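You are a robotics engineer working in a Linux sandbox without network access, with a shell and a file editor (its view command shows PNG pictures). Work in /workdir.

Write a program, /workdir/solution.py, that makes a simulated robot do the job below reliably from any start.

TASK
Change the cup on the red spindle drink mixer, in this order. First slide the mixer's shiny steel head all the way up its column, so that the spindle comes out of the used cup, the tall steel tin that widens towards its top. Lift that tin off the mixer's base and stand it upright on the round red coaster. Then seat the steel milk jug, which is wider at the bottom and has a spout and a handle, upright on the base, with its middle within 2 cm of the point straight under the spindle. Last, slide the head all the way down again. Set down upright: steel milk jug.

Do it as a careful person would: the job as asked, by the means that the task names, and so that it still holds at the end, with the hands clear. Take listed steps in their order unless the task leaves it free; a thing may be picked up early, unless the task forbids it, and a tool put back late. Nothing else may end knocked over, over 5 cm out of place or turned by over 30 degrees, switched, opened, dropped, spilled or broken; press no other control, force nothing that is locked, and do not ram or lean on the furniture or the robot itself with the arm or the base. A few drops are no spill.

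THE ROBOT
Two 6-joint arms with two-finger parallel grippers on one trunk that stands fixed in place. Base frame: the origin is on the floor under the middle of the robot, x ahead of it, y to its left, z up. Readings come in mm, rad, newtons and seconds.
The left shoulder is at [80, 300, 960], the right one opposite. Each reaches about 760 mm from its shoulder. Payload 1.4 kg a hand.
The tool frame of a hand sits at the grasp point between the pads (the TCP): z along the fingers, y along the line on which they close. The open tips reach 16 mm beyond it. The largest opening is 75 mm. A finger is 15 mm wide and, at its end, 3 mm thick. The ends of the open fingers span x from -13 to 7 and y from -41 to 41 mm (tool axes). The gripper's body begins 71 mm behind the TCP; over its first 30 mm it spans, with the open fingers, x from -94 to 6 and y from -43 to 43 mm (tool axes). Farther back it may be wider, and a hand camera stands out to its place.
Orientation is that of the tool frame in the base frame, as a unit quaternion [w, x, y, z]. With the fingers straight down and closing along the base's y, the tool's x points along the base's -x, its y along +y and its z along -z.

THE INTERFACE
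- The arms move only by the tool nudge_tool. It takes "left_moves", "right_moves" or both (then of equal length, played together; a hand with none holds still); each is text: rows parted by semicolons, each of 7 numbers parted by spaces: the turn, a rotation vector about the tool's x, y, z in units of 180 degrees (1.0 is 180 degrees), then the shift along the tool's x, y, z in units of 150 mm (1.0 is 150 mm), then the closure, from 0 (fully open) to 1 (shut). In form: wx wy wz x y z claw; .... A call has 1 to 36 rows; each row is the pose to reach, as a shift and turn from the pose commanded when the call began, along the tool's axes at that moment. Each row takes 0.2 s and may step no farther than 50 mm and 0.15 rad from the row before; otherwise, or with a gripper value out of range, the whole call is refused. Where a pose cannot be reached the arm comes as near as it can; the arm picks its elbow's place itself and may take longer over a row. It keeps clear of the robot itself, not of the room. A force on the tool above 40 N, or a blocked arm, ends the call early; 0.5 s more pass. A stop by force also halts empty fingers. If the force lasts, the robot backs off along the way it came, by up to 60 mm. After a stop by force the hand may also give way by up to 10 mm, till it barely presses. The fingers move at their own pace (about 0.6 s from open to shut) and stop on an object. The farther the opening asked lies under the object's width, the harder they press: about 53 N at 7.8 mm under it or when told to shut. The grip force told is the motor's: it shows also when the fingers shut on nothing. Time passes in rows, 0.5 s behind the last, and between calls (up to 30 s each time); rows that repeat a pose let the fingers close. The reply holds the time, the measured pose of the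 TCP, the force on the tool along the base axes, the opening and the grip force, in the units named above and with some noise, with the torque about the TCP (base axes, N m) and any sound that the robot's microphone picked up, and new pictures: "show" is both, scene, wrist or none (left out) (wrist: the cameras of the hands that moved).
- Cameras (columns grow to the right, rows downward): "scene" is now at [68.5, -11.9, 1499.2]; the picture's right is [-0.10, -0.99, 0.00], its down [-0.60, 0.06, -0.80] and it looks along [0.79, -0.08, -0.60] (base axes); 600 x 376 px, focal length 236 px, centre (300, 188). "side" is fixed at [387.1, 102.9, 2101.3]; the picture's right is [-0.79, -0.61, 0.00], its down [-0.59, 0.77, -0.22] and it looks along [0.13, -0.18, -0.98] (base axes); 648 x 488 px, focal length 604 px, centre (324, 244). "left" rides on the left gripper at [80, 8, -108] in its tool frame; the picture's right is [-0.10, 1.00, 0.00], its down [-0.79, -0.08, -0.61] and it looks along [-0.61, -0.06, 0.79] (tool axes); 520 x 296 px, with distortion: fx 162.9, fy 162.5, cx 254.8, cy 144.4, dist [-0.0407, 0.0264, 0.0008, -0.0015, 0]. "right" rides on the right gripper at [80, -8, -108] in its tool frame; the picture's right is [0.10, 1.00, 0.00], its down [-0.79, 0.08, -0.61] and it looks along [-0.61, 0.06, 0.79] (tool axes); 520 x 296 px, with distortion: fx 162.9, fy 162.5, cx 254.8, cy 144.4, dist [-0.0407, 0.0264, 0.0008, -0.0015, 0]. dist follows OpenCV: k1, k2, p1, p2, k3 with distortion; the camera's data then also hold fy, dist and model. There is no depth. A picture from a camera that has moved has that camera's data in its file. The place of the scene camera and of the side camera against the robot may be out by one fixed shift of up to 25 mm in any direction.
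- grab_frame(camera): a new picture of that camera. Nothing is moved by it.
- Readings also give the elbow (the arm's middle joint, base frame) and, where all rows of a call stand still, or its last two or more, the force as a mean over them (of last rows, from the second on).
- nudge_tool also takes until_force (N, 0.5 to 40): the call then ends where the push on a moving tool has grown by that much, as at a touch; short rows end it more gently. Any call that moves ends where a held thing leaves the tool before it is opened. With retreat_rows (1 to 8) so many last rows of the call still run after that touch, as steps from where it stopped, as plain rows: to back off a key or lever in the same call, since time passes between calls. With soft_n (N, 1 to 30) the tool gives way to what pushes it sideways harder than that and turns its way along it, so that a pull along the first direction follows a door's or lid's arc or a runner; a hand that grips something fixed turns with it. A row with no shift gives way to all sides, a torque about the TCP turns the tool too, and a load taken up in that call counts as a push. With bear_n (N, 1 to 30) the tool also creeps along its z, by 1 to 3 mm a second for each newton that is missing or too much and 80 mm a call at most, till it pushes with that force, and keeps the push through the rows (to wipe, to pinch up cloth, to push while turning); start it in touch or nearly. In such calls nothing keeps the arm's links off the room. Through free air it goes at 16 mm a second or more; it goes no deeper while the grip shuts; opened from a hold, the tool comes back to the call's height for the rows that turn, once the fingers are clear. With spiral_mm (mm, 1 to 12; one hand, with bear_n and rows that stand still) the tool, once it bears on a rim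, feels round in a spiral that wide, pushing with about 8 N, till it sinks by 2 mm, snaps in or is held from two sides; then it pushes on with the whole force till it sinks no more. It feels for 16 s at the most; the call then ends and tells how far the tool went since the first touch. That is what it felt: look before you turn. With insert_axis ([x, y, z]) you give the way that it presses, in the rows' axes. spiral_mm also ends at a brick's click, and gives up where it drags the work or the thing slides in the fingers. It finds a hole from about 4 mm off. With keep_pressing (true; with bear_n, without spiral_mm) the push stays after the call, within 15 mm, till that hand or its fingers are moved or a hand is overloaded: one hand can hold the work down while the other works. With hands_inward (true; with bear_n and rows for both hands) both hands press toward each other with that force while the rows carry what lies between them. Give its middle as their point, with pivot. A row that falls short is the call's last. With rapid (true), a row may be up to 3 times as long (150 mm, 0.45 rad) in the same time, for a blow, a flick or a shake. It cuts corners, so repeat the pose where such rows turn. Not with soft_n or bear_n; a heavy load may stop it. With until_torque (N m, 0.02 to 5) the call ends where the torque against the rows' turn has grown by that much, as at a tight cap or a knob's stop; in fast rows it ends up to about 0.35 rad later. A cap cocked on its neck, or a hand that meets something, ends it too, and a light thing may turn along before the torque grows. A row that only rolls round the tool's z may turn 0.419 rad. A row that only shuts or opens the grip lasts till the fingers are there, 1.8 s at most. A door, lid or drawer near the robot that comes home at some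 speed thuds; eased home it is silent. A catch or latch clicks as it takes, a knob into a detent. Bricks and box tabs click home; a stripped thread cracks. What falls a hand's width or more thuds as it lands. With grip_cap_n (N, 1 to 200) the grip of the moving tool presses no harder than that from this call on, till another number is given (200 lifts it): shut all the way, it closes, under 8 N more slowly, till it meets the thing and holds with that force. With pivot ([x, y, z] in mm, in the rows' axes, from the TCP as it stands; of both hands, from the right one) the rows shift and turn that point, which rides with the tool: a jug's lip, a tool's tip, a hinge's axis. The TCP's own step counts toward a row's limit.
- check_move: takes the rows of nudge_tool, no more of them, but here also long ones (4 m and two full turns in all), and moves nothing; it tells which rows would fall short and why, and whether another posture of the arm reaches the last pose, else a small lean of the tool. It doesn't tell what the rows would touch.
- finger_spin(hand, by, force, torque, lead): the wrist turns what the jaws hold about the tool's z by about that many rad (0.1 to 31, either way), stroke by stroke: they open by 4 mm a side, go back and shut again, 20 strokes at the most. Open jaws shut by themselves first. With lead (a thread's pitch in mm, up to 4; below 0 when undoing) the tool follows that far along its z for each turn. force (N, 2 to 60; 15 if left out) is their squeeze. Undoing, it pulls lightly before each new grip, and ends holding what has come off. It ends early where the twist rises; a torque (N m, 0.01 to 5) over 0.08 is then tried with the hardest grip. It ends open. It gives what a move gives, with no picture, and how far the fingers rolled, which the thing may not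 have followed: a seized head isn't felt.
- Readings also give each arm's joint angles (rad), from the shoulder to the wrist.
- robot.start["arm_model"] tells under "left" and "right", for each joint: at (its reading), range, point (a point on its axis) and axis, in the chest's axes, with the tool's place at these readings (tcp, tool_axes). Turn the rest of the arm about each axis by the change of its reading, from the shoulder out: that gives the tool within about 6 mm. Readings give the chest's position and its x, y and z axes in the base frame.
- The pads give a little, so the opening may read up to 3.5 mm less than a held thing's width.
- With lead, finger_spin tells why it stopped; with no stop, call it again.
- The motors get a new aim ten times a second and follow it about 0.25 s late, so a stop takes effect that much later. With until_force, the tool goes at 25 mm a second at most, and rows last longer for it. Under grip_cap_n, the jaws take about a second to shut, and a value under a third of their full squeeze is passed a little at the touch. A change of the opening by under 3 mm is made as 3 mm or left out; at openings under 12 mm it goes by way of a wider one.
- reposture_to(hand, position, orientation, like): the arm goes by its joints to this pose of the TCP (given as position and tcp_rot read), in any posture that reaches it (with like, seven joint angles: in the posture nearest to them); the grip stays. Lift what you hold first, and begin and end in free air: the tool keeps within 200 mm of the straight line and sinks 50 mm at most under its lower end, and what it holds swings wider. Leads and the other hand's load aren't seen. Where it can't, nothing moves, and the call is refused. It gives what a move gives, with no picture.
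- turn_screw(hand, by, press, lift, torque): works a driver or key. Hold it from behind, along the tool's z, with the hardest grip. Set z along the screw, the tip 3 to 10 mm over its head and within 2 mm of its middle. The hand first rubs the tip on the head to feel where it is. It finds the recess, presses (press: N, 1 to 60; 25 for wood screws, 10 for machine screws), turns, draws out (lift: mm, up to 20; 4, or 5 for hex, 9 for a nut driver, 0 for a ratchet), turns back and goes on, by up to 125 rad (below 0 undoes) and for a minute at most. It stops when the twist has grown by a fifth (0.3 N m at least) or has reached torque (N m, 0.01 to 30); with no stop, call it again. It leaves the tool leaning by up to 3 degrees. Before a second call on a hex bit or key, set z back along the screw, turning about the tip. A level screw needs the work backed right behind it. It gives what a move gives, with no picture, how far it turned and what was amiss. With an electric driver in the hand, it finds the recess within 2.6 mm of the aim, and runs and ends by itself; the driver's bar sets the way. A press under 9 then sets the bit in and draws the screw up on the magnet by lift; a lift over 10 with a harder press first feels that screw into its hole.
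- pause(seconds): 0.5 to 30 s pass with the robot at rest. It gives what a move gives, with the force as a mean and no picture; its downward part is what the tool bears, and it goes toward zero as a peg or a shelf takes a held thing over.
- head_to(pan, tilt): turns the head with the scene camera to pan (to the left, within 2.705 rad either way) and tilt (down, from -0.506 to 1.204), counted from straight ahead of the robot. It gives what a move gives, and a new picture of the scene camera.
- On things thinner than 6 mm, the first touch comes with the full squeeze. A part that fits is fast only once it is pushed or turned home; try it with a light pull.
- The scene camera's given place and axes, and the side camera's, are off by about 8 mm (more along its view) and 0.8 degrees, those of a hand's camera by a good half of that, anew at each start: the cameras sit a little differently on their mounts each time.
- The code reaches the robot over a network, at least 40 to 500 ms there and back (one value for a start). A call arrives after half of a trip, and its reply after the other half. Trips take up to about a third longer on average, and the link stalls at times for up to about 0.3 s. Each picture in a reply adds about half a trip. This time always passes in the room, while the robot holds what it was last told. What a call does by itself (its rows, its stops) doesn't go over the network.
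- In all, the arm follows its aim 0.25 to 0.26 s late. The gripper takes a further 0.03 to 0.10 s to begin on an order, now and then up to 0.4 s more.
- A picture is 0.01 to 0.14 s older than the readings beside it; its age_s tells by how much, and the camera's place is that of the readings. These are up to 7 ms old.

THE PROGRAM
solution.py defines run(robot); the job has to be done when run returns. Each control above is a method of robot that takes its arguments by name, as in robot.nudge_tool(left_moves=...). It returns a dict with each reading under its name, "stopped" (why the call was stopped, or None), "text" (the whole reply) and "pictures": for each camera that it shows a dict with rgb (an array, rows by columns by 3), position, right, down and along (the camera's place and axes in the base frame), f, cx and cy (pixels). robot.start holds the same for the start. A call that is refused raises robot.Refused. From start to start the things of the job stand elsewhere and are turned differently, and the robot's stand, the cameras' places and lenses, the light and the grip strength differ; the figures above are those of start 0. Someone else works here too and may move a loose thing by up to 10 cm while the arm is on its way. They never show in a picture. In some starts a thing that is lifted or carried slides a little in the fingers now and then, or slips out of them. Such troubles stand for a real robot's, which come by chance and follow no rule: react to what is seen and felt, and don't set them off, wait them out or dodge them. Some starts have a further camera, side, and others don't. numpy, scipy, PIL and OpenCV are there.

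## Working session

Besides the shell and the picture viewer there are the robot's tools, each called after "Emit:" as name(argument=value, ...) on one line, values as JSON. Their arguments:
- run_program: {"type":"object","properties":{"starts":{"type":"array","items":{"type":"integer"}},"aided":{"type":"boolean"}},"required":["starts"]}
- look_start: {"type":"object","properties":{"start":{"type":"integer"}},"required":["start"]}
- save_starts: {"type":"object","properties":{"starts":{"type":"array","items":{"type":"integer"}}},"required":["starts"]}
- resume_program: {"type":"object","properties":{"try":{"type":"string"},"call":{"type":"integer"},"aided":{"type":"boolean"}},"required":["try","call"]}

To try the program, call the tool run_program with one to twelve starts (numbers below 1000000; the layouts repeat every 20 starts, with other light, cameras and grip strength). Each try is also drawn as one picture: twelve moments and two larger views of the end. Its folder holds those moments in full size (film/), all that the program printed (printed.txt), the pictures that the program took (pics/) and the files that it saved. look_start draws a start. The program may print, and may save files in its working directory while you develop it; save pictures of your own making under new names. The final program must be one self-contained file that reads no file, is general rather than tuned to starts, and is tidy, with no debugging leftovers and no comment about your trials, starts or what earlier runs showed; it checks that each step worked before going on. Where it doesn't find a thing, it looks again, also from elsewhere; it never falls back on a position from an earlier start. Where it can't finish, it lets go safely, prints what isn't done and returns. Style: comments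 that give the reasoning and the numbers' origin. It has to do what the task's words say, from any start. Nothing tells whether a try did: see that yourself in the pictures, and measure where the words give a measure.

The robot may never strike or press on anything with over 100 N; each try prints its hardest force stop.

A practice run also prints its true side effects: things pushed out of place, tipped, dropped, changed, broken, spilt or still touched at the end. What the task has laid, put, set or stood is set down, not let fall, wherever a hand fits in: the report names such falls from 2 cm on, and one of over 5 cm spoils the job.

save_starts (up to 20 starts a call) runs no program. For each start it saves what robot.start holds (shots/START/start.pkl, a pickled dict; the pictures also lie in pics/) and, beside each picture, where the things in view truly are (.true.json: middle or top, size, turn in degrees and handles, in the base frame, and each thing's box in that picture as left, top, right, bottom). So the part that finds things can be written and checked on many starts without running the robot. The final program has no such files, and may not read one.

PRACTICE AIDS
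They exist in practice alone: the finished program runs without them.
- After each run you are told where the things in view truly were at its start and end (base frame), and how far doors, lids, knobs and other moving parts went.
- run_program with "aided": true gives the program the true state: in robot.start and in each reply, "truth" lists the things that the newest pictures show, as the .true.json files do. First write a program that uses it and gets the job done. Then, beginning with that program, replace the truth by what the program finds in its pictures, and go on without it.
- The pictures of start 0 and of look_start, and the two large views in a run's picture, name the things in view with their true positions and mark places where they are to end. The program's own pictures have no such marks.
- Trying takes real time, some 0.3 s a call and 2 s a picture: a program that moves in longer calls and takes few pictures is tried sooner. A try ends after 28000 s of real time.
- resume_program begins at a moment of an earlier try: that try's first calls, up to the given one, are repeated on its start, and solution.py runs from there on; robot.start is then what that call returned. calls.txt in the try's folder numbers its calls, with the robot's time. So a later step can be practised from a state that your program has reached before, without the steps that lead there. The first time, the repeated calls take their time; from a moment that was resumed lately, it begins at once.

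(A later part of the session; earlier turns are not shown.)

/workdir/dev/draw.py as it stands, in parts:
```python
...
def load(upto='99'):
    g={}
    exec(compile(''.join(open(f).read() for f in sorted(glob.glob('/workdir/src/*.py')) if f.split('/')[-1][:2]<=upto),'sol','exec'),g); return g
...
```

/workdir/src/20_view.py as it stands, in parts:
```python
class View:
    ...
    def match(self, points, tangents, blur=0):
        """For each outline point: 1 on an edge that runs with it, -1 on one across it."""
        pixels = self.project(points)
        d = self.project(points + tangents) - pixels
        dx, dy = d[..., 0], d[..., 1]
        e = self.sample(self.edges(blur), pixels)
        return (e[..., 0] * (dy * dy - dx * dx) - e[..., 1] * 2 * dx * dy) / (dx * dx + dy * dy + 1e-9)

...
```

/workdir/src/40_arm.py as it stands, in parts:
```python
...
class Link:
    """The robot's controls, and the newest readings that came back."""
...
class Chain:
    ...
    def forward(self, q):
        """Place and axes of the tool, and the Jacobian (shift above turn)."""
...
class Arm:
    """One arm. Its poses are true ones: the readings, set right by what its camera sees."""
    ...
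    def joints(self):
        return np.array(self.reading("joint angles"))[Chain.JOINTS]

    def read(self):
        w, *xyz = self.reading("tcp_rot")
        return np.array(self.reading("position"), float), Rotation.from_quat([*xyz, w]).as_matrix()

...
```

```bash
cd /workdir; grep -h -c . runs/012_*/printed.txt | tr '\n' ' '; echo; grep "MOVED\|TROUBLE" runs/012_*/printed.txt | cut -c1-230
```

```text
74 81 63 86 59 84 104 81 83 35 127 81 
runs/012_start20/printed.txt:   !! MOVED 70 122.0 mixing tin [ -9. -56.   0.] yaw 124.0 tilt 0 L [575.3, -95.0, 1045.6] R [320.5, -386.1, 1118.9]
runs/012_start20/printed.txt:TROUBLE lost TRUE [530.0, -175.0, 965.0] foot 900.0 tilt 0 yaw 124.0
runs/012_start20/printed.txt:   !! MOVED 125 199.2 mixing tin [-66.  47. -61.] yaw -152.0 tilt 84 L [614.2, 139.2, 1074.7] R [321.0, -386.2, 1120.2]
runs/012_start21/printed.txt:   !! MOVED 59 127.1 mixing tin [ 5.  8. -3.] yaw 64.0 tilt 0 L [310.1, 382.5, 1114.6] R [619.5, 54.9, 1034.7]
runs/012_start22/printed.txt:   !! MOVED 63 139.5 mixing tin [ 2.  7. -1.] yaw 12.0 tilt 0 L [311.2, 381.6, 1114.3] R [513.3, 115.2, 1053.9]
runs/012_start22/printed.txt:   !! MOVED 104 213.3 steel milk jug [  3.  -4. -10.] yaw -68.0 tilt 0 L [311.4, 381.7, 1114.4] R [592.0, -208.2, 1051.5]
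runs/012_start23/printed.txt:   !! MOVED 139 249.9 steel milk jug [ 4. -5. -9.] yaw -58.0 tilt 0 L [311.2, 363.6, 1112.0] R [659.7, -262.8, 1024.7]
runs/012_start24/printed.txt:   !! MOVED 33 82.5 mixing tin [22. 21.  0.] yaw 0.0 tilt 0 L [309.2, 382.3, 1114.5] R [627.6, -230.9, 1096.9]
runs/012_start24/printed.txt:TROUBLE moved (near) TRUE [692.0, -169.0, 985.0] foot 920.0 tilt 0 yaw 0.0
runs/012_start24/printed.txt:   !! MOVED 48 107.3 mixing tin [32.  9.  0.] yaw -3.0 tilt 0 L [309.2, 382.3, 1114.5] R [680.1, -196.6, 1072.5]
runs/012_start24/printed.txt:   !! MOVED 48 107.3 drink mixer [29.  8.  0.] yaw -94.0 tilt 0 L [309.2, 382.3, 1114.5] R [680.1, -196.6, 1072.5]
runs/012_start24/printed.txt:   !! MOVED 53 115.4 mixing tin [-3.  6.  0.] yaw -9.0 tilt 0 L [309.2, 382.3, 1114.6] R [706.8, -209.0, 1049.1]
runs/012_start24/printed.txt:TROUBLE lost TRUE [718.0, -154.0, 985.0] foot 920.0 tilt 0 yaw -14.0
runs/012_start24/printed.txt:   !! MOVED 101 193.2 mixing tin [136.  44. -41.] yaw -68.0 tilt 72 L [309.2, 382.4, 1114.7] R [609.9, -13.4, 1051.3]
runs/012_start24/printed.txt:   !! MOVED 107 204.3 mixing tin [8. 0. 0.] yaw -72.0 tilt 74 L [309.2, 382.4, 1114.7] R [632.9, -8.8, 1048.5]
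runs/012_start24/printed.txt:   !! MOVED 108 205.7 mixing tin [6. 2. 1.] yaw -70.0 tilt 74 L [309.3, 382.3, 1114.7] R [636.0, -8.5, 1048.5]
runs/012_start25/printed.txt:   !! MOVED 141 273.0 steel milk jug [ 3. -2. -6.] yaw -47.0 tilt 0 L [301.7, 369.2, 1108.7] R [653.0, -210.1, 1040.4]
runs/012_start26/printed.txt:   !! MOVED 69 132.5 mixing tin [9. 1. 3.] yaw -9.0 tilt 7 L [586.2, -146.9, 1033.5] R [305.8, -381.3, 1112.5]
runs/012_start26/printed.txt:   !! MOVED 167 283.1 steel milk jug [ 3. -3. -8.] yaw -53.0 tilt 0 L [311.7, 382.2, 1114.9] R [651.8, -208.2, 1038.4]
runs/012_start28/printed.txt:   !! MOVED 42 94.6 mixing tin [  1. -10.   0.] yaw 20.0 tilt 0 L [308.6, 382.6, 1113.8] R [704.0, -173.3, 1047.6]
runs/012_start28/printed.txt:   !! MOVED 143 264.8 steel milk jug [ 1. -4. -8.] yaw -64.0 tilt 0 L [299.3, 378.2, 1109.4] R [660.2, -162.9, 1028.8]
runs/012_start30/printed.txt:   !! MOVED 136 220.8 steel milk jug [ 6. -3. -6.] yaw -47.0 tilt 0 L [298.0, 384.3, 1108.5] R [653.3, -313.4, 1039.4]
runs/012_start34/printed.txt:   !! MOVED 27 73.5 mixing tin [-9.  1.  0.] yaw 2.0 tilt 0 L [310.4, 381.8, 1114.8] R [656.5, -193.0, 1314.5]
runs/012_start34/printed.txt:   !! MOVED 27 73.5 drink mixer [-9.  1.  0.] yaw -88.0 tilt 0 L [310.4, 381.8, 1114.8] R [656.5, -193.0, 1314.5]
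runs/012_start34/printed.txt:   !! MOVED 60 125.8 mixing tin [-44.   0.   1.] yaw -18.0 tilt 14 L [310.3, 381.9, 1114.8] R [699.3, -230.8, 1094.4]
runs/012_start34/printed.txt:   !! MOVED 76 150.7 mixing tin [-6. -4. -5.] yaw 3.0 tilt 0 L [310.3, 381.9, 1114.8] R [569.0, -115.5, 1012.3]
runs/012_start34/printed.txt:   !! MOVED 155 268.9 steel milk jug [ 4. -3. -6.] yaw -49.0 tilt 0 L [316.8, 378.0, 1116.7] R [697.0, -211.7, 1016.4]
runs/012_start34/printed.txt:   !! MOVED 175 297.8 drink mixer [7. 0. 3.] yaw -88.0 tilt 3 L [316.6, 378.2, 1116.7] R [687.5, -191.4, 1302.9]
runs/012_start36/printed.txt:   !! MOVED 136 232.5 steel milk jug [ 8. -5. -9.] yaw -65.0 tilt 0 L [306.1, 382.2, 1109.3] R [690.0, -260.9, 1047.8]
```

```bash
cd /workdir; cut -c1-210 runs/012_start24/printed.txt | head -70
```

```text
survey TRUE [670.0, -190.0, 985.0] foot 920.0 tilt 0 yaw 0.0 TRUE [531.0, 86.0, 955.0] foot 900.0 tilt 0 yaw 0.0 [549. 314. 905.]
seat [ 659.5 -182.   925. ] 0.4339173927443405
 28.5 16 bar [ 586.7 -182.1 1225. ] trim [ 2.9 -0.3 -1.7] op 45.0 0.0 bend [0.6 2.8 1.4] 
 30.4 17 bar shut [ 587.4 -182.  1222.1] trim [ 2.9 -0.3 -1.7] op 9.6 51.6 bend [0.6 2.8 1.4] 
   slid F 18 49.0 48.8 [705.0, -190.0, 1116.0] 0
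   slid F 18 98.0 98.0 [705.0, -190.0, 1116.0] 0
   slid F 18 119.8 120.0 [705.0, -190.0, 1116.0] 0
   slid F 18 119.7 120.0 [705.0, -190.0, 1116.0] 0
survey TRUE [670.0, -190.0, 985.0] foot 920.0 tilt 0 yaw 0.0 TRUE [531.0, 86.0, 955.0] foot 900.0 tilt 0 yaw 0.0 [549. 314. 905.]
PLAN tin right -1 25 10.0 [585. -15. 900.] 30.0
far [ 657.  -181.   920.5] 0.49 [-13.    9.    0.5]
   !! MOVED 33 82.5 mixing tin [22. 21.  0.] yaw 0.0 tilt 0 L [309.2, 382.3, 1114.5] R [627.6, -230.9, 1096.9]
near [ 675.  -165.5  934. ] 0.33 [-17.    3.5  14. ]
TROUBLE moved (near) TRUE [692.0, -169.0, 985.0] foot 920.0 tilt 0 yaw 0.0
survey TRUE [692.0, -169.0, 985.0] foot 920.0 tilt 0 yaw 0.0 TRUE [531.0, 86.0, 955.0] foot 900.0 tilt 0 yaw 0.0 [549. 314. 905.]
PLAN tin right -1 25 10.0 [585. -15. 900.] 30.0
far [ 676.5 -161.   920. ] 0.51 [-15.5   8.    0. ]
near [ 680.  -162.   921.5] 0.49 [-12.    7.    1.5]
   !! MOVED 48 107.3 mixing tin [32.  9.  0.] yaw -3.0 tilt 0 L [309.2, 382.3, 1114.5] R [680.1, -196.6, 1072.5]
   !! MOVED 48 107.3 drink mixer [29.  8.  0.] yaw -94.0 tilt 0 L [309.2, 382.3, 1114.5] R [680.1, -196.6, 1072.5]
   !! MOVED 53 115.4 mixing tin [-3.  6.  0.] yaw -9.0 tilt 0 L [309.2, 382.3, 1114.6] R [706.8, -209.0, 1049.1]
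119.0 56 on [ 692.1 -201.2 1040.5] trim [-3.8 10.1 15.8] op 28.2 0.1 bend [1.2 3.  0.9] TRUE [719.0, -152.0, 986.0] foot 920.0 tilt 1 yaw -14.0
120.7 57 shut [ 690.8 -192.9 1040.7] trim [-3.8 10.1 15.8] op 0.0 37.8 bend [1.2 3.  0.9] TRUE [718.0, -154.0, 985.0] foot 920.0 tilt 0 yaw -14.0
TROUBLE lost TRUE [718.0, -154.0, 985.0] foot 920.0 tilt 0 yaw -14.0
survey TRUE [717.0, -151.0, 985.0] foot 920.0 tilt 0 yaw -16.0 TRUE [531.0, 86.0, 955.0] foot 900.0 tilt 0 yaw 0.0 [549. 314. 905.]
PLAN tin right -1 25 0.0 [600. -15. 900.] 30.0
far [ 699.5 -145.   918.5] 0.51 [-17.5   6.   -1.5]
near [ 705. -143.  922.] 0.50 [-12.   8.   2.]
154.5 78 on [ 713.6 -178.6 1064.3] trim [  1.3 -35.  -35. ] op 28.2 1.8 bend [1.5 2.6 0.9] TRUE [719.0, -151.0, 988.0] foot 922.0 tilt 1 yaw -16.0
156.4 79 shut [ 713.7 -176.9 1064.1] trim [  1.3 -35.  -35. ] op 20.7 50.7 bend [1.5 2.6 0.9] TRUE [719.0, -133.0, 988.0] foot 921.0 tilt 1 yaw -12.0
163.0 84 lift [ 712.4 -177.1 1065.1] trim [ -8.7 -35.  -35. ] op 20.7 51.2 bend [1.5 2.6 0.9] TRUE [719.0, -134.0, 987.0] foot 921.0 tilt 1 yaw -12.0
hold [-2.   6.  -8.   0.8  0. ] lean [ 1.  -1.7  0. ] 0.26 foot [ 707.3 -127.3  933.7] [ 0.3 -1.3 10.7] TRUE [719.0, -134.0, 987.0] foot 921.0 tilt 1 yaw -12.0
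170.9 90 carry [ 714.1 -175.5 1067.3] trim [ -9.7 -35.  -29.6] op 20.7 51.5 bend [1.5 2.5 1.6] TRUE [720.0, -134.0, 989.0] foot 922.0 tilt 2 yaw -11.0
181.6 95 carry [ 539.7 -185.9 1059.7] trim [-35.  35. -35.] op 20.7 50.9 bend [1.5 2.5 1.6] TRUE [550.0, -148.0, 985.0] foot 920.0 tilt 0 yaw -15.0
190.4 100 carry [ 558.9  -51.3 1050.7] trim [ 16.4 -35.  -35. ] op 21.0 50.9 bend [1.5 2.5 1.6] TRUE [612.0, -24.0, 990.0] foot 920.0 tilt 8 yaw -69.0
   !! MOVED 101 193.2 mixing tin [136.  44. -41.] yaw -68.0 tilt 72 L [309.2, 382.4, 1114.7] R [609.9, -13.4, 1051.3]
hold [-15.    0.2  -3.    0.8   4.5] lean [-1.   4.8  0.1] 0.08 foot [559.7  15.5 909.2] [-176.3  -12.5   20.2] TRUE [748.0, 20.0, 949.0] foot 887.0 tilt 72 yaw -68.0
   !! MOVED 107 204.3 mixing tin [8. 0. 0.] yaw -72.0 tilt 74 L [309.2, 382.4, 1114.7] R [632.9, -8.8, 1048.5]
   !! MOVED 108 205.7 mixing tin [6. 2. 1.] yaw -70.0 tilt 74 L [309.3, 382.3, 1114.7] R [636.0, -8.5, 1048.5]
209.7 111 above [ 627.    -2.7 1043.1] trim [ 35. -35.  35.] op 20.7 50.9 bend [1.5 3.  1.9] TRUE [762.0, 22.0, 950.0] foot 889.0 tilt 74 yaw -70.0
   !! call 112 211.4 stopped in row 2 (right hand): the arm was blocked; the commanded pose is now the measured one []
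    down 2.9 h 0.7 TRUE [762.0, 22.0, 950.0] foot 889.0 tilt 74 yaw -70.0
    down 0.7 h -0.1 TRUE [764.0, 22.0, 950.0] foot 890.0 tilt 75 yaw -71.0
215.4 115 open [ 623.3    2.4 1038.8] trim [0. 0. 0.] op 27.9 0.7 bend [1.5 3.  1.9] TRUE [764.0, 22.0, 950.0] foot 890.0 tilt 75 yaw -71.0
217.9 116 away [ 579.2  -25.8 1072.9] trim [0. 0. 0.] op 27.6 0.0 bend [1.5 3.  1.9] TRUE [764.0, 22.0, 950.0] foot 890.0 tilt 75 yaw -71.0
PUT [164.  37. -10.]
survey TRUE [764.0, 22.0, 950.0] foot 890.0 tilt 75 yaw -71.0 TRUE [531.0, 86.0, 955.0] foot 900.0 tilt 0 yaw 0.0 [549. 314. 905.]
Traceback (most recent call last):
  File "solution.py", line 852, in run
    j.survey()
    ~~~~~~~~^^
  File "solution.py", line 726, in survey
    if TRUTH[NAMES[v]]['tilt']>20: raise RuntimeError('fallen')
                                   ^^^^^^^^^^^^^^^^^^^^^^^^^^^^
RuntimeError: fallen
```

```bash
cd /workdir; cut -c1-200 runs/012_start20/printed.txt | grep -v "down \|slid" | head -60
```

```text
survey TRUE [670.0, -140.0, 985.0] foot 920.0 tilt 0 yaw 0.0 TRUE [534.0, 72.0, 955.0] foot 900.0 tilt 0 yaw 0.0 [617. 191. 905.]
seat [ 648.  -139.   928.5] 0.441434585043211
 23.6 15 bar [ 573.9 -139.3 1226.1] trim [ 3.5 -0.9 -1. ] op 45.0 0.1 bend [-1.2  5.5  0.1] 
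 25.4 16 bar shut [ 574.1 -139.2 1225.8] trim [ 3.5 -0.9 -1. ] op 9.8 52.6 bend [-1.2  5.5  0.1] 
survey TRUE [670.0, -140.0, 985.0] foot 920.0 tilt 0 yaw 0.0 TRUE [534.0, 72.0, 955.0] foot 900.0 tilt 0 yaw 0.0 [617. 191. 905.]
PLAN tin right -1 25 20.0 [ 540. -120.  900.] 20.0
far [ 650.  -139.5  923.5] 0.52 [-20.    0.5   3.5]
near [ 649.5 -143.   922. ] 0.41 [-20.5  -3.    2. ]
 79.0 38 on [ 668.8 -177.1 1045.7] trim [ 3.2  2.7 -5.3] op 27.6 0.1 bend [-1.4  5.2  1. ] TRUE [670.0, -140.0, 985.0] foot 920.0 tilt 0 yaw 0.0
 80.5 39 shut [ 669.6 -176.7 1047.6] trim [ 3.2  2.7 -5.3] op 8.1 53.1 bend [-1.4  5.2  1. ] TRUE [673.0, -145.0, 986.0] foot 920.0 tilt 1 yaw -1.0
 83.1 41 lift [ 670.3 -176.8 1059.7] trim [1.6 1.4 0.1] op 7.9 53.1 bend [-1.4  5.2  1. ] TRUE [674.0, -145.0, 996.0] foot 930.0 tilt 0 yaw -1.0
hold [ 1.5 -4.2 -2.5  0.2 -1.5] lean [ 0.9 -1.1 -0. ] 0.25 foot [ 657.  -145.   933.8] [2.5 3.  1.8] TRUE [675.0, -145.0, 996.0] foot 930.0 tilt 0 yaw -1.0
 86.3 44 carry [ 664.3 -175.2 1064.5] trim [-1.8  1.5 11.9] op 7.9 52.5 bend [-1.2  5.3  0.6] TRUE [668.0, -144.0, 999.0] foot 933.0 tilt 1 yaw -1.0
hold [-4.  -0.5  1.   0.  -2. ] lean [-0.  -2.8  0. ] 0.28 foot [ 521.9 -124.3  946.1] [6.4 2.7 5.1] TRUE [536.0, -124.0, 1005.0] foot 939.0 tilt 1 yaw 0.0
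 92.8 48 above [ 538.7 -154.4 1039.3] trim [ 1.1  1.5 -3.8] op 7.9 52.9 bend [-1.6  4.7  0.9] TRUE [537.0, -120.0, 976.0] foot 909.0 tilt 3 yaw -1.0
 99.2 54 open [ 541.  -152.5 1029.4] trim [0. 0. 0.] op 28.1 0.0 bend [-1.6  4.7  0.9] TRUE [539.0, -119.0, 965.0] foot 900.0 tilt 0 yaw 1.0
101.6 55 away [ 492.2 -169.8 1068. ] trim [0. 0. 0.] op 28.1 0.0 bend [-1.6  4.7  0.9] TRUE [539.0, -119.0, 965.0] foot 900.0 tilt 0 yaw 1.0
PUT [-1.  1.  0.]
survey TRUE [539.0, -119.0, 965.0] foot 900.0 tilt 0 yaw 1.0 TRUE [534.0, 72.0, 955.0] foot 900.0 tilt 0 yaw 0.0 [617. 191. 905.]
PLAN tin left 1 17 -40.0 None -10.0
far [ 547.5 -122.   907. ] 0.51 [ 8.5 -3.   7. ]
near [ 543.5 -118.   909. ] 0.37 [4.5 1.  9. ]
120.4 69 on [ 573.8  -90.4 1037.5] trim [ 2.6 -3.6 -1.7] op 28.2 0.1 bend [ 2.3  0.3 -0.5] TRUE [539.0, -119.0, 965.0] foot 900.0 tilt 0 yaw 1.0
   !! MOVED 70 122.0 mixing tin [ -9. -56.   0.] yaw 124.0 tilt 0 L [575.3, -95.0, 1045.6] R [320.5, -386.1, 1118.9]
122.0 70 shut [ 575.9  -92.7 1043.1] trim [ 2.6 -3.6 -1.7] op 0.0 38.7 bend [ 2.3  0.3 -0.5] TRUE [530.0, -175.0, 965.0] foot 900.0 tilt 0 yaw 124.0
TROUBLE lost TRUE [530.0, -175.0, 965.0] foot 900.0 tilt 0 yaw 124.0
survey TRUE [530.0, -175.0, 965.0] foot 900.0 tilt 0 yaw 124.0 TRUE [534.0, 72.0, 955.0] foot 900.0 tilt 0 yaw 0.0 [617. 191. 905.]
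PLAN tin left 1 17 -40.0 None -10.0
far [ 535. -178.  908.] 0.51 [ 5. -3.  8.]
near [ 536.  -174.5  910.5] 0.39 [ 6.   0.5 10.5]
145.7 85 on [ 564.4 -149.8 1037.1] trim [ 1.7 -3.5 -6.3] op 28.1 0.1 bend [ 2.5  0.4 -0.5] TRUE [530.0, -175.0, 965.0] foot 900.0 tilt 0 yaw 124.0
147.3 86 shut [ 564.7 -150.2 1038.3] trim [ 1.7 -3.5 -6.3] op 2.2 53.3 bend [ 2.5  0.4 -0.5] TRUE [533.0, -186.0, 967.0] foot 898.0 tilt 3 yaw 140.0
149.8 88 lift [ 565.2 -149.7 1050.1] trim [ 1.4 -1.5 -2.7] op 2.2 52.6 bend [ 2.5  0.4 -0.5] TRUE [533.0, -184.0, 976.0] foot 908.0 tilt 4 yaw 140.0
hold [10.5 -2.2  0.  -0.8  2.5] lean [1.4 2.6 0. ] 0.30 foot [ 536.4 -181.3  921.8] [-2.6  2.2  3.3] TRUE [533.0, -184.0, 976.0] foot 908.0 tilt 4 yaw 140.0
153.5 91 carry [ 563.9 -142.7 1048.8] trim [-0.2  0.5  9.6] op 2.2 53.1 bend [ 2.7  0.5 -0.6] TRUE [532.0, -178.0, 975.0] foot 907.0 tilt 4 yaw 140.0
155.5 92 carry [ 544.7  -86.3 1053.2] trim [-0.2  0.5  9.6] op 2.2 52.7 bend [ 2.7  0.5 -0.6] TRUE [514.0, -121.0, 982.0] foot 913.0 tilt 4 yaw 141.0
159.5 93 carry [ 583.3    0.  1078.8] trim [-0.2  0.5  9.6] op 2.2 53.2 bend [ 2.7  0.5 -0.6] TRUE [570.0, -42.0, 1003.0] foot 935.0 tilt 4 yaw 169.0
165.0 95 carry [ 672.3   68.4 1105.7] trim [ 1.4  0.3 -2.8] op 2.2 52.6 bend [ 2.7  0.5 -0.6] TRUE [650.0, 28.0, 1038.0] foot 971.0 tilt 3 yaw 150.0
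170.9 100 carry [ 693.6  111.4 1057.9] trim [  6.4  35.  -35. ] op 2.2 53.1 bend [ 2.7  0.5 -0.6] TRUE [670.0, 76.0, 992.0] foot 925.0 tilt 2 yaw 140.0
177.8 105 carry [ 650.4  194.2 1068.9] trim [ 11.8  35.  -35. ] op 2.2 53.0 bend [ 2.7  0.5 -0.6] TRUE [637.0, 154.0, 1002.0] foot 935.0 tilt 2 yaw 160.0
hold [ 5.5  1.2 -1.   0.2  2.5] lean [-0.   1.4 -0. ] 0.31 foot [625.5 168.  936. ] [-0.5 -0.5  1.5] TRUE [620.0, 168.0, 991.0] foot 924.0 tilt 3 yaw 170.0
189.3 116 above [ 626.9  204.1 1060.7] trim [ 11.2  35.  -35. ] op 2.2 52.6 bend [ 2.1 -0.2 -0.2] TRUE [616.0, 163.0, 987.0] foot 920.0 tilt 3 yaw 170.0
   !! MOVED 125 199.2 mixing tin [-66.  47. -61.] yaw -152.0 tilt 84 L [614.2, 139.2, 1074.7] R [321.0, -386.2, 1120.2]
199.2 125 open [ 615.7  141.8 1076.7] trim [0. 0. 0.] op 28.3 0.1 bend [ 2.1 -0.2 -0.2] TRUE [537.0, 151.0, 936.0] foot 877.0 tilt 84 yaw -152.0
202.6 126 away [ 559.    83.8 1166.6] trim [0. 0. 0.] op 28.3 0.1 bend [ 2.1 -0.2 -0.2] TRUE [538.0, 152.0, 936.0] foot 875.0 tilt 85 yaw -147.0
PUT [-79. -39. -30.]
survey TRUE [538.0, 152.0, 936.0] foot 875.0 tilt 85 yaw -147.0 TRUE [534.0, 68.0, 955.0] foot 900.0 tilt 0 yaw -4.0 [617. 191. 905.]
Traceback (most recent call last):
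  File "solution.py", line 852, in run
    j.survey()
    ~~~~~~~~^^
  File "solution.py", line 726, in survey
    if TRUTH[NAMES[v]]['tilt']>20: raise RuntimeError('fallen')
                                   ^^^^^^^^^^^^^^^^^^^^^^^^^^^^
RuntimeError: fallen
```

```bash
cd /workdir; cut -c1-200 runs/012_start31/printed.txt | head -22; echo; cut -c1-200 runs/012_start34/printed.txt | head -32
```

```text
survey TRUE [720.0, -240.0, 985.0] foot 920.0 tilt 0 yaw 0.0 TRUE [570.0, -65.0, 955.0] foot 900.0 tilt 0 yaw 0.0 [708. 167. 905.]
seat [ 756.5 -250.   923. ] 0.5253734483095469
 24.9 15 bar [ 682.7 -248.9 1222.5] trim [ 3.4 -2.3 -2. ] op 45.0 0.2 bend [ 1.4 -6.5 -1.7] 
 26.5 16 bar shut [ 683.8 -249.6 1216.8] trim [ 3.4 -2.3 -2. ] op 9.6 52.2 bend [ 1.4 -6.5 -1.7] 
   slid F 18 52.4 51.9 [755.0, -240.0, 1116.0] 0
   slid F 18 101.6 99.7 [755.0, -240.0, 1116.0] 0
   slid F 18 111.4 110.2 [754.0, -240.0, 1116.0] 0
   !! call 21 51.2 stopped in row 11 (right hand): the force on the tool passed its limit at 40 N (the readings are from after the stop); the commanded pose is now the measured one []
   slid F 18 129.3 78.2 [756.0, -240.0, 1116.0] 0
   !! call 22 52.4 stopped in row 3 (right hand): the force on the tool passed its limit at 40 N (the readings are from after the stop); the commanded pose is now the measured one []
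   slid F 18 60.9 77.3 [755.0, -240.0, 1116.0] 0
Traceback (most recent call last):
  File "solution.py", line 849, in run
    j.link.call('head_to',pan=0.3,tilt=0.8); j.link.call('head_to',pan=-0.3,tilt=0.6); j.survey(); j.slide(True)
                                                                                                   ~~~~~~~^^^^^^
  File "solution.py", line 837, in slide
    arm.play(rows); z=arm.read()[0][2]; print('   slid F',force,'%.1f'%(z-p0[2]),TRUTH['mixer head']['now'],TRUTH['drink mixer']['centre'],TRUTH['drink mixer']['tilt'])
    ~~~~~~~~^^^^^^

survey TRUE [720.0, -190.0, 985.0] foot 920.0 tilt 0 yaw 0.0 TRUE [584.0, 67.0, 955.0] foot 900.0 tilt 0 yaw 0.0 [607. 223. 905.]
seat [ 744. -195.  918.] 0.4867719395073283
 25.4 15 bar [ 669.6 -194.4 1216.3] trim [ 2.7 -0.8 -2.2] op 45.0 0.1 bend [ 1.  -4.3 -0.5] 
 27.4 16 bar shut [ 669.7 -195.2 1218.5] trim [ 2.7 -0.8 -2.2] op 9.8 57.0 bend [ 1.  -4.3 -0.5] 
   slid F 18 52.1 52.0 [755.0, -190.0, 1116.0] 0
   slid F 18 102.8 102.7 [755.0, -190.0, 1116.0] 0
   !! call 20 46.5 stopped in row 18 (right hand): the force on the tool passed its limit at 40 N (the readings are from after the stop); the commanded pose is now the measured one []
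   slid F 18 108.6 109.8 [755.0, -190.0, 1116.0] 0
   !! call 21 51.2 stopped in row 21 (right hand): the force on the tool passed its limit at 40 N (the readings are from after the stop); the commanded pose is now the measured one []
   slid F 18 111.7 112.0 [755.0, -190.0, 1116.0] 0
   !! call 22 55.0 stopped in row 16 (right hand): the force on the tool passed its limit at 40 N (the readings are from after the stop); the commanded pose is now the measured one []
   slid F 18 107.9 109.6 [755.0, -190.0, 1116.0] 0
   !! call 23 59.3 stopped in row 19 (right hand): the force on the tool passed its limit at 40 N (the readings are from after the stop); the commanded pose is now the measured one []
   slid F 18 109.1 111.7 [755.0, -190.0, 1116.0] 0
   !! call 24 63.4 stopped in row 17 (right hand): the force on the tool passed its limit at 40 N (the readings are from after the stop); the commanded pose is now the measured one []
   slid F 20 111.8 114.7 [755.0, -189.0, 1116.0] 0
   !! call 25 67.2 stopped in row 16 (right hand): the force on the tool passed its limit at 40 N (the readings are from after the stop); the commanded pose is now the measured one []
   slid F 20 113.8 115.3 [753.0, -189.0, 1116.0] 0
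   !! call 26 70.7 stopped in row 14 (right hand): the force on the tool passed its limit at 40 N (the readings are from after the stop); the commanded pose is now the measured one []
   slid F 20 112.0 113.2 [754.0, -188.0, 1116.0] 0
   !! MOVED 27 73.5 mixing tin [-9.  1.  0.] yaw 2.0 tilt 0 L [310.4, 381.8, 1114.8] R [656.5, -193.0, 1314.5]
   !! MOVED 27 73.5 drink mixer [-9.  1.  0.] yaw -88.0 tilt 0 L [310.4, 381.8, 1114.8] R [656.5, -193.0, 1314.5]
   !! call 27 73.5 stopped in row 12 (right hand): the arm was blocked; the commanded pose is now the measured one []
   slid F 22 114.4 115.9 [745.0, -187.0, 1116.0] 0
   !! call 28 77.5 stopped in row 16 (right hand): the force on the tool passed its limit at 40 N (the readings are from after the stop); the commanded pose is now the measured one []
   slid F 22 119.7 115.3 [743.0, -186.0, 1118.0] 1
   !! call 29 80.6 stopped in row 12 (right hand): the arm was blocked; the commanded pose is now the measured one []
   slid F 22 120.4 118.2 [740.0, -186.0, 1117.0] 1
survey TRUE [702.0, -188.0, 985.0] foot 920.0 tilt 0 yaw 2.0 TRUE [584.0, 67.0, 955.0] foot 900.0 tilt 0 yaw 0.0 [607. 223. 905.]
PLAN tin right -1 25 0.0 [570. -60. 900.] 20.0
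far [ 725.  -196.5  914. ] 0.51 [23.  -8.5 -6. ]
near [ 728.  -197.5  917.5] 0.45 [26.  -9.5 -2.5]
```

```bash
cd /workdir; cat dev/draw.py dev/t3.py; cat > dev/a1.py <<'E'
import pickle,sys,numpy as np
np.set_printoptions(precision=2,suppress=True,linewidth=200)
L=pickle.load(open('runs/012_start20/log.pkl','rb'))
for i in list(range(90,101))+[104,115,116,123,124]:
    r=L[i]; print(i+1,r['time_s'],r['left_position'],np.array(r['left_joint angles']),r['left_contact_force'],r['left_elbow'])
print(L[99]['text'][:900])
import json
s=pickle.load(open('shots/0/start.pkl','rb')); print(s['arm_model']['left']['range'])
E
python3 dev/a1.py
```

```text
import sys,glob,pickle
sys.path.insert(0,'/workdir/dev')
from cam import row,col,save,pose
def load(upto='99'):
    g={}
    exec(compile(''.join(open(f).read() for f in sorted(glob.glob('/workdir/src/*.py')) if f.split('/')[-1][:2]<=upto),'sol','exec'),g); return g
import numpy as np, cv2
np.set_printoptions(precision=1,suppress=True,linewidth=200)
def dots(v,Ps,sc=3,pad=15,flip=None,box=None):
    if not isinstance(Ps,list): Ps=[Ps]
    uv=np.concatenate([v.project(P.reshape(-1,3)) for P in Ps]); H,W=v.rgb.shape[:2]
    l,t=np.clip(uv.min(0)-pad,0,[W-20,H-20]).astype(int); r,b=np.clip(uv.max(0)+pad,[l+20,t+20],[W,H]).astype(int)
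    if box: l,t,r,b=box
    im=cv2.resize(v.rgb[t:b,l:r],None,fx=sc,fy=sc,interpolation=cv2.INTER_CUBIC)
    im=(255*(im/255.)**0.75).astype(np.uint8)
    for P,c in zip(Ps,[(0,255,0),(0,255,255),(255,0,255),(255,255,0),(0,0,255)]*3):
        for u in (v.project(P.reshape(-1,3))+0.5-[l,t])*sc-0.5: cv2.circle(im,tuple(np.round(u*16).astype(int)),16,c,-1,cv2.LINE_AA,4)
    if flip is None: flip=v.dist.any()
    return im[::-1,::-1].copy() if flip else im
from draw import *
g=load('60'); globals().update({k:v for k,v in g.items() if not k.startswith('__')})
def replay(run):
    """yields (index, record, arm, view) for each wrist picture with the bend corrected"""
    L=pickle.load(open(run+'/log.pkl','rb'))
    first=[r for r in L if 'arm_model' in r][0]
    class R: start=first
    link=Link(R); arms={h:Arm(link,h) for h in ('left','right')}
    T={}
    for i,r in enumerate(L):
        for t in r.get('truth') or []: T[t['name']]=t
        if r['control']=='grab':
            h=list(r['pictures'])[0]
            if h in arms:
                link.readings=r; link.picture=lambda c:r['pictures'][c]
                yield i+1,dict(T),arms[h],arms[h].look()
def ft(T,n): return np.r_[T[n]['centre'][:2],T[n]['foot_top_z'][0]]
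if __name__=='__main__':
    ims=[]
    for i,T,arm,v in replay('runs/011_start7'):
        if i>100:
            P=ft(T,'steel milk jug')+[-17,3,3]
            ims.append(dots(v,[JUG.placed(v,P[None])[0]],3,box=(100,0,420,200))); print(i,arm.pose()[0])
    save('dev/a.png',col([row(ims[:2]),row(ims[2:4])]))
91 153.5 [562.8, -145.7, 1051.2] [0.71 0.76 0.   1.   0.09 1.55 0.14] [5.6, -4.7, -1.0] [212.9, 168.1, 1151.0]
92 155.5 [543.9, -89.5, 1056.3] [ 0.65  0.53  0.    1.37 -0.04  1.5   0.13] [5.1, -4.2, 0.4] [182.1, 208.0, 1188.0]
93 159.5 [581.3, -2.6, 1076.4] [0.61 0.48 0.   1.35 0.07 1.94 0.27] [-2.3, 3.8, -2.9] [175.9, 220.0, 1195.1]
94 163.8 [672.0, 64.8, 1122.8] [0.3  0.72 0.   0.82 0.28 1.33 0.08] [-7.8, 1.8, -5.2] [246.0, 242.0, 1157.7]
95 165.0 [673.2, 65.0, 1110.9] [0.3  0.74 0.   0.81 0.3  1.31 0.07] [-9.1, 1.8, -5.5] [250.0, 242.1, 1153.9]
96 166.4 [692.3, 72.7, 1109.7] [0.24 1.   0.   0.34 0.53 1.13 0.01] [3.7, -0.9, -1.0] [295.0, 243.0, 1101.9]
97 168.0 [693.8, 108.3, 1067.8] [ 0.16  0.85  0.    0.78  0.28  1.02 -0.02] [-3.5, -0.1, -4.2] [275.9, 263.9, 1134.1]
98 168.9 [696.6, 108.8, 1066.3] [ 0.16  0.84  0.    0.82  0.22  1.02 -0.03] [9.0, -2.3, 1.7] [274.1, 264.7, 1136.1]
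99 169.9 [695.6, 108.1, 1066.5] [ 0.16  0.83  0.    0.85  0.19  1.03 -0.03] [8.4, -1.6, 0.8] [271.0, 264.9, 1139.2]
100 170.9 [695.6, 107.9, 1065.8] [ 0.17  0.83  0.    0.85  0.19  1.03 -0.03] [-2.7, 0.4, -4.4] [271.0, 264.9, 1139.2]
101 173.9 [650.6, 191.3, 1066.5] [ 0.1   0.45  0.    1.45 -0.05  1.31  0.07] [5.6, -0.7, -0.5] [194.9, 285.9, 1198.0]
105 177.8 [652.0, 191.1, 1074.3] [ 0.1   0.45  0.    1.43 -0.03  1.31  0.07] [-5.7, 0.0, -3.9] [195.0, 286.2, 1197.1]
116 189.3 [626.1, 201.3, 1060.5] [ 0.15  0.34  0.    1.64 -0.13  1.51  0.12] [2.8, 0.2, -1.4] [164.8, 284.0, 1209.1]
117 190.3 [627.0, 201.7, 1061.4] [ 0.14  0.34  0.    1.65 -0.15  1.51  0.12] [3.4, -0.3, -0.2] [166.1, 285.0, 1209.2]
124 197.7 [613.5, 140.7, 1070.0] [ 0.3   0.34  0.    1.58 -0.05  1.69  0.16] [-3.4, 1.8, -3.7] [162.8, 267.9, 1208.9]
125 199.2 [614.2, 139.2, 1074.7] [ 0.3   0.34  0.    1.57 -0.05  1.7   0.17] [-0.8, 0.7, -2.2] [163.0, 267.0, 1209.0]
time_s: 170.9
left_position: [695.6, 107.9, 1065.8]
left_tcp_rot: [0.555, 0.233, 0.757, -0.255]
left_contact_force: [-2.7, 0.4, -4.4]
left_ft_torque: [0.05, -0.12, -0.03]
left_opening: 2.2
left_gripper_force: 53.1
left_joint angles: [0.166, 0.826, 0.0, 0.853, 0.192, 1.028, -0.026]
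left_elbow: [271.0, 264.9, 1139.2]
right_position: [320.9, -386.1, 1120.0]
right_tcp_rot: [0.342, 0.176, 0.921, -0.057]
right_contact_force: [-0.4, -0.2, -1.6]
right_ft_torque: [-0.02, -0.08, -0.04]
right_opening: 75.0
right_gripper_force: 0.1
right_joint angles: [-0.312, -0.34, 0.0, 1.642, 1.133, 1.597, 0.058]
right_elbow: [-5.0, -279.1, 1209.2]
left joints allow a turn about the tool's z of: [1.92, -2.094]
chest position: [0.0, 0.0, 959.9]
chest axes: [[1.0, 0.0, 0.0], [0.0, 1.0, 0.0], [0.0, 0.0, 1.0]]
head pan, tilt: [0.002, 0.749]
[[-2.58309, 3.01942], [-1.53589, 2.05949], [0.0, 0.0], [0.03491, 3.05433], [-1.53589, 1.53589], [0.03491, 3.10669], [-2.05949, 2.05949]]
```

```bash
cd /workdir; cat > dev/a1.py <<'E'
import pickle,sys,glob,re,numpy as np
from collections import Counter
C=Counter()
for f in sorted(glob.glob('runs/012_*/log.pkl')):
    L=pickle.load(open(f,'rb'))
    for i,r in enumerate(L):
        for l in r.get('text','').split('\n'):
            if not re.match(r'(time_s|left_|right_|chest|head pan|left joints|right joints)',l):
                C[(re.sub(r'[-\d.]+','#',l)[:220])]+=1
                if 'start20' in f and 88<i<100: print(i+1,l[:400])
    keys=set().union(*[r.keys() for r in L])
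print(keys)
for k,n in C.most_common(): print(n,k)
E
python3 dev/a1.py; sed -n 94,98p runs/012_start20/calls.txt | cut -c1-300
```

```text
96 left hand out of reach, approached as far as the arm can: row 4 (row 4: the arm is stretched; short by 6.0 mm and 0.035 rad)
{'right_joint angles', 'time_s', 'left_ft_torque', "right joints allow a turn about the tool's z of", 'right_elbow', 'left_tcp_rot', 'left_joint angles', 'taken', 'right_position', 'pictures', 'right_contact_force', 'left_opening', 'right_tcp_rot', 'head pan, tilt', 'right_gripper_force', 'control', "left joints allow a turn about the tool's z of", 'left_mean force', 'chest position', 'chest axes', 'stopped', 'right_mean force', 'text', 'heard', 'left_position', 'left_contact_force', 'right_ft_torque', 'left_elbow', 'left_gripper_force', 'right_opening', 'arm_model', 'truth'}
290 taken
137 stops so far: #, the hardest at # N
10 stopped in row # (right hand): the force on the tool passed its limit at # N (the readings are from after the stop); the commanded pose is now the measured one
8 heard: thud
8 stops so far: #
3 stopped in row # (right hand): the arm was blocked; the commanded pose is now the measured one
3 right hand out of reach, approached as far as the arm can: row # (row #: the arm can't take that pose from this posture; short by # mm and # rad)
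3 right hand out of reach, approached as far as the arm can: row # (row #: the arm is stretched; short by # mm and # rad)
1 left hand out of reach, approached as far as the arm can: row # (row #: the arm is stretched; short by # mm and # rad)
94 163.8 s nudge_tool
95 165.0 s nudge_tool
96 166.4 s nudge_tool
97 168.0 s nudge_tool
98 168.9 s nudge_tool
```

```bash
cd /workdir; cat > dev/a2.py <<'E'
from t3 import *
import glob
for f in sorted(glob.glob('runs/012_*/log.pkl')):
    L=pickle.load(open(f,'rb')); first=[r for r in L if 'arm_model' in r][0]
    class R: start=first
    link=Link(R); arms={h:Arm(link,h) for h in ('left','right')}; T={}; cur=[]; fk=[]
    print(f)
    for i,r in enumerate(L):
        fresh={t['name']:t for t in r.get('truth') or []}; link.readings=r; held=False
        for h,a in arms.items():
            p,A=a.read(); fk.append(np.linalg.norm(a.chain.forward(a.joints())[0]-p))
            if r[h+'_gripper_force']>20 and p[2]<1180:
                for n in ('mixing tin','steel milk jug'):
                    if n in fresh and np.linalg.norm(fresh[n]['centre']-p)<110:
                        cur.append((n,h,A.T@(fresh[n]['centre']-p),fresh[n]['tilt'],r[h+'_opening'],fresh[n]['foot_top_z'][0])); held=True
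        if not held and cur and max(r['left_gripper_force'],r['right_gripper_force'])<20:
            X=np.array([c[2] for c in cur]); print('  ',cur[0][:2],len(cur),'range',np.ptp(X[1:],axis=0) if len(X)>1 else '','maxstep %.1f'%np.linalg.norm(np.diff(X[1:],axis=0),axis=1).max() if len(X)>2 else '','tilt',[c[3] for c in cur][::3],'op',cur[0][4],cur[-1][4],'maxlift',max(c[5] for c in cur)-900); cur=[]
    print('   fk err',np.max(fk))
E
python3 dev/a2.py
```

```text
runs/012_start20/log.pkl
   ('mixing tin', 'right') 15 range [3.8 2.9 1. ] maxstep 3.5 tilt [1, 0, 1, 3, 3] op 8.1 7.9 maxlift 39.0
   ('mixing tin', 'left') 39 range [5.4 4.3 3.5] maxstep 3.1 tilt [3, 4, 4, 3, 2, 2, 2, 3, 3, 2, 3, 2, 1] op 2.2 2.2 maxlift 84.0
   fk err 1.1477309865984497
runs/012_start21/log.pkl
   ('mixing tin', 'right') 20 range [ 6.6  3.4 12.4] maxstep 6.1 tilt [0, 4, 8, 7, 5, 5, 6] op 8.2 2.0 maxlift 35.0
   ('mixing tin', 'left') 21 range [7.3 5.8 7.3] maxstep 6.1 tilt [2, 1, 1, 2, 3, 1, 1] op 5.1 4.1 maxlift 29.0
   ('steel milk jug', 'right') 23 range [2.4 5.5 4.6] maxstep 4.4 tilt [3, 1, 2, 1, 2, 3, 2, 4] op 11.2 4.8 maxlift 41.0
   fk err 1.5039497607777017
runs/012_start22/log.pkl
   ('mixing tin', 'right') 23 range [ 8.5 13.   3.6] maxstep 6.2 tilt [1, 1, 1, 1, 2, 2, 1, 3] op 7.5 7.2 maxlift 122.0
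   ('steel milk jug', 'right') 21 range [6.9 6.8 1.8] maxstep 4.3 tilt [4, 12, 10, 11, 13, 12, 13] op 8.7 5.5 maxlift 38.0
   fk err 1.1054508388766242
runs/012_start23/log.pkl
   ('mixing tin', 'right') 21 range [3. 7. 2.] maxstep 3.8 tilt [2, 4, 4, 7, 6, 2, 2] op 8.2 7.2 maxlift 38.0
   ('mixing tin', 'left') 22 range [ 4.8 12.9  2.3] maxstep 4.3 tilt [2, 5, 5, 5, 8, 3, 2, 1] op 8.2 6.7 maxlift 125.0
   ('steel milk jug', 'right') 22 range [3.5 5.2 2.2] maxstep 3.4 tilt [7, 9, 10, 12, 12, 9, 9, 11] op 7.9 7.2 maxlift 42.0
   fk err 1.3464519393646723
runs/012_start24/log.pkl
   ('mixing tin', 'right') 1 range   tilt [0] op 0.0 0.0 maxlift 20.0
   ('mixing tin', 'right') 22 range [40.3 33.6 58.6] maxstep 61.4 tilt [1, 1, 1, 2, 0, 0, 6, 8] op 20.7 21.0 maxlift 25.0
   fk err 1.226124128956988
runs/012_start25/log.pkl
   ('mixing tin', 'right') 19 range [2.3 4.7 1.9] maxstep 2.8 tilt [2, 2, 5, 4, 2, 2, 1] op 7.9 6.9 maxlift 30.0
   ('mixing tin', 'left') 21 range [2.6 5.6 3.7] maxstep 4.2 tilt [1, 3, 4, 4, 5, 1, 1] op 8.6 7.6 maxlift 126.0
   ('steel milk jug', 'right') 25 range [5.5 6.3 3.2] maxstep 3.8 tilt [2, 6, 6, 6, 6, 7, 6, 6, 7] op 8.6 6.3 maxlift 42.0
   fk err 0.9942513247808311
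runs/012_start26/log.pkl
   ('mixing tin', 'right') 17 range [2.5 2.2 1.5] maxstep 2.3 tilt [2, 1, 2, 1, 2, 1] op 8.0 8.0 maxlift 33.0
   ('mixing tin', 'left') 25 range [7.7 7.8 2.3] maxstep 3.5 tilt [2, 1, 2, 2, 3, 3, 1, 1, 0] op 7.2 6.8 maxlift 125.0
   ('mixing tin', 'left') 16 range [2.  3.1 0.8] maxstep 2.4 tilt [2, 2, 2, 1, 1, 0] op 8.0 7.4 maxlift 22.0
   ('steel milk jug', 'right') 19 range [3.9 5.2 2.3] maxstep 3.1 tilt [3, 8, 5, 6, 8, 8, 9] op 10.1 7.6 maxlift 38.0
   fk err 1.355781448540623
runs/012_start28/log.pkl
   ('mixing tin', 'right') 23 range [5.5 5.5 4.5] maxstep 4.1 tilt [3, 2, 2, 2, 2, 1, 3, 4] op 7.3 7.3 maxlift 131.0
   ('mixing tin', 'left') 16 range [1.5 3.4 1.3] maxstep 1.8 tilt [2, 1, 1, 1, 2, 2] op 7.0 7.0 maxlift 28.0
   ('steel milk jug', 'right') 21 range [3.6 2.9 3.3] maxstep 2.1 tilt [4, 6, 8, 8, 8, 8, 8] op 8.5 7.2 maxlift 45.0
   fk err 1.267669780683685
runs/012_start30/log.pkl
   ('mixing tin', 'right') 21 range [ 8.3  4.1 18.7] maxstep 14.6 tilt [3, 3, 4, 13, 16, 4, 3] op 9.1 6.1 maxlift 123.0
   ('mixing tin', 'left') 18 range [3.1 5.3 1.6] maxstep 2.0 tilt [2, 2, 3, 3, 1, 1] op 8.4 8.0 maxlift 23.0
   ('steel milk jug', 'right') 24 range [2.6 4.4 2.8] maxstep 3.5 tilt [7, 6, 7, 8, 7, 8, 6, 6] op 7.2 7.2 maxlift 47.0
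   fk err 1.2276455285616066
runs/012_start31/log.pkl
   fk err 1.0293874636448488
runs/012_start34/log.pkl
   ('mixing tin', 'right') 22 range [87.3 15.  18.7] maxstep 52.3 tilt [1, 9, 11, 8, 12, 1, 1, 2] op 10.9 7.2 maxlift 34.0
   ('mixing tin', 'left') 20 range [4. 9. 3.] maxstep 3.8 tilt [2, 2, 2, 3, 1, 1, 1] op 4.6 4.3 maxlift 127.0
   ('steel milk jug', 'right') 22 range [ 4.4 10.6  5.4] maxstep 5.1 tilt [2, 5, 6, 7, 7, 6, 6, 6] op 9.4 7.7 maxlift 44.0
   fk err 1.5694425663460332
runs/012_start36/log.pkl
   ('mixing tin', 'right') 21 range [4.9 7.3 8.6] maxstep 5.6 tilt [3, 1, 4, 4, 4, 2, 3] op 7.7 6.5 maxlift 118.0
   ('mixing tin', 'left') 17 range [1.9 3.1 1.5] maxstep 2.4 tilt [1, 0, 1, 1, 1, 1] op 7.4 7.4 maxlift 29.0
   ('steel milk jug', 'right') 23 range [6.4 5.4 9.2] maxstep 4.5 tilt [4, 8, 8, 9, 8, 10, 10, 10] op 6.5 4.3 maxlift 38.0
   fk err 1.2449518465565503
```

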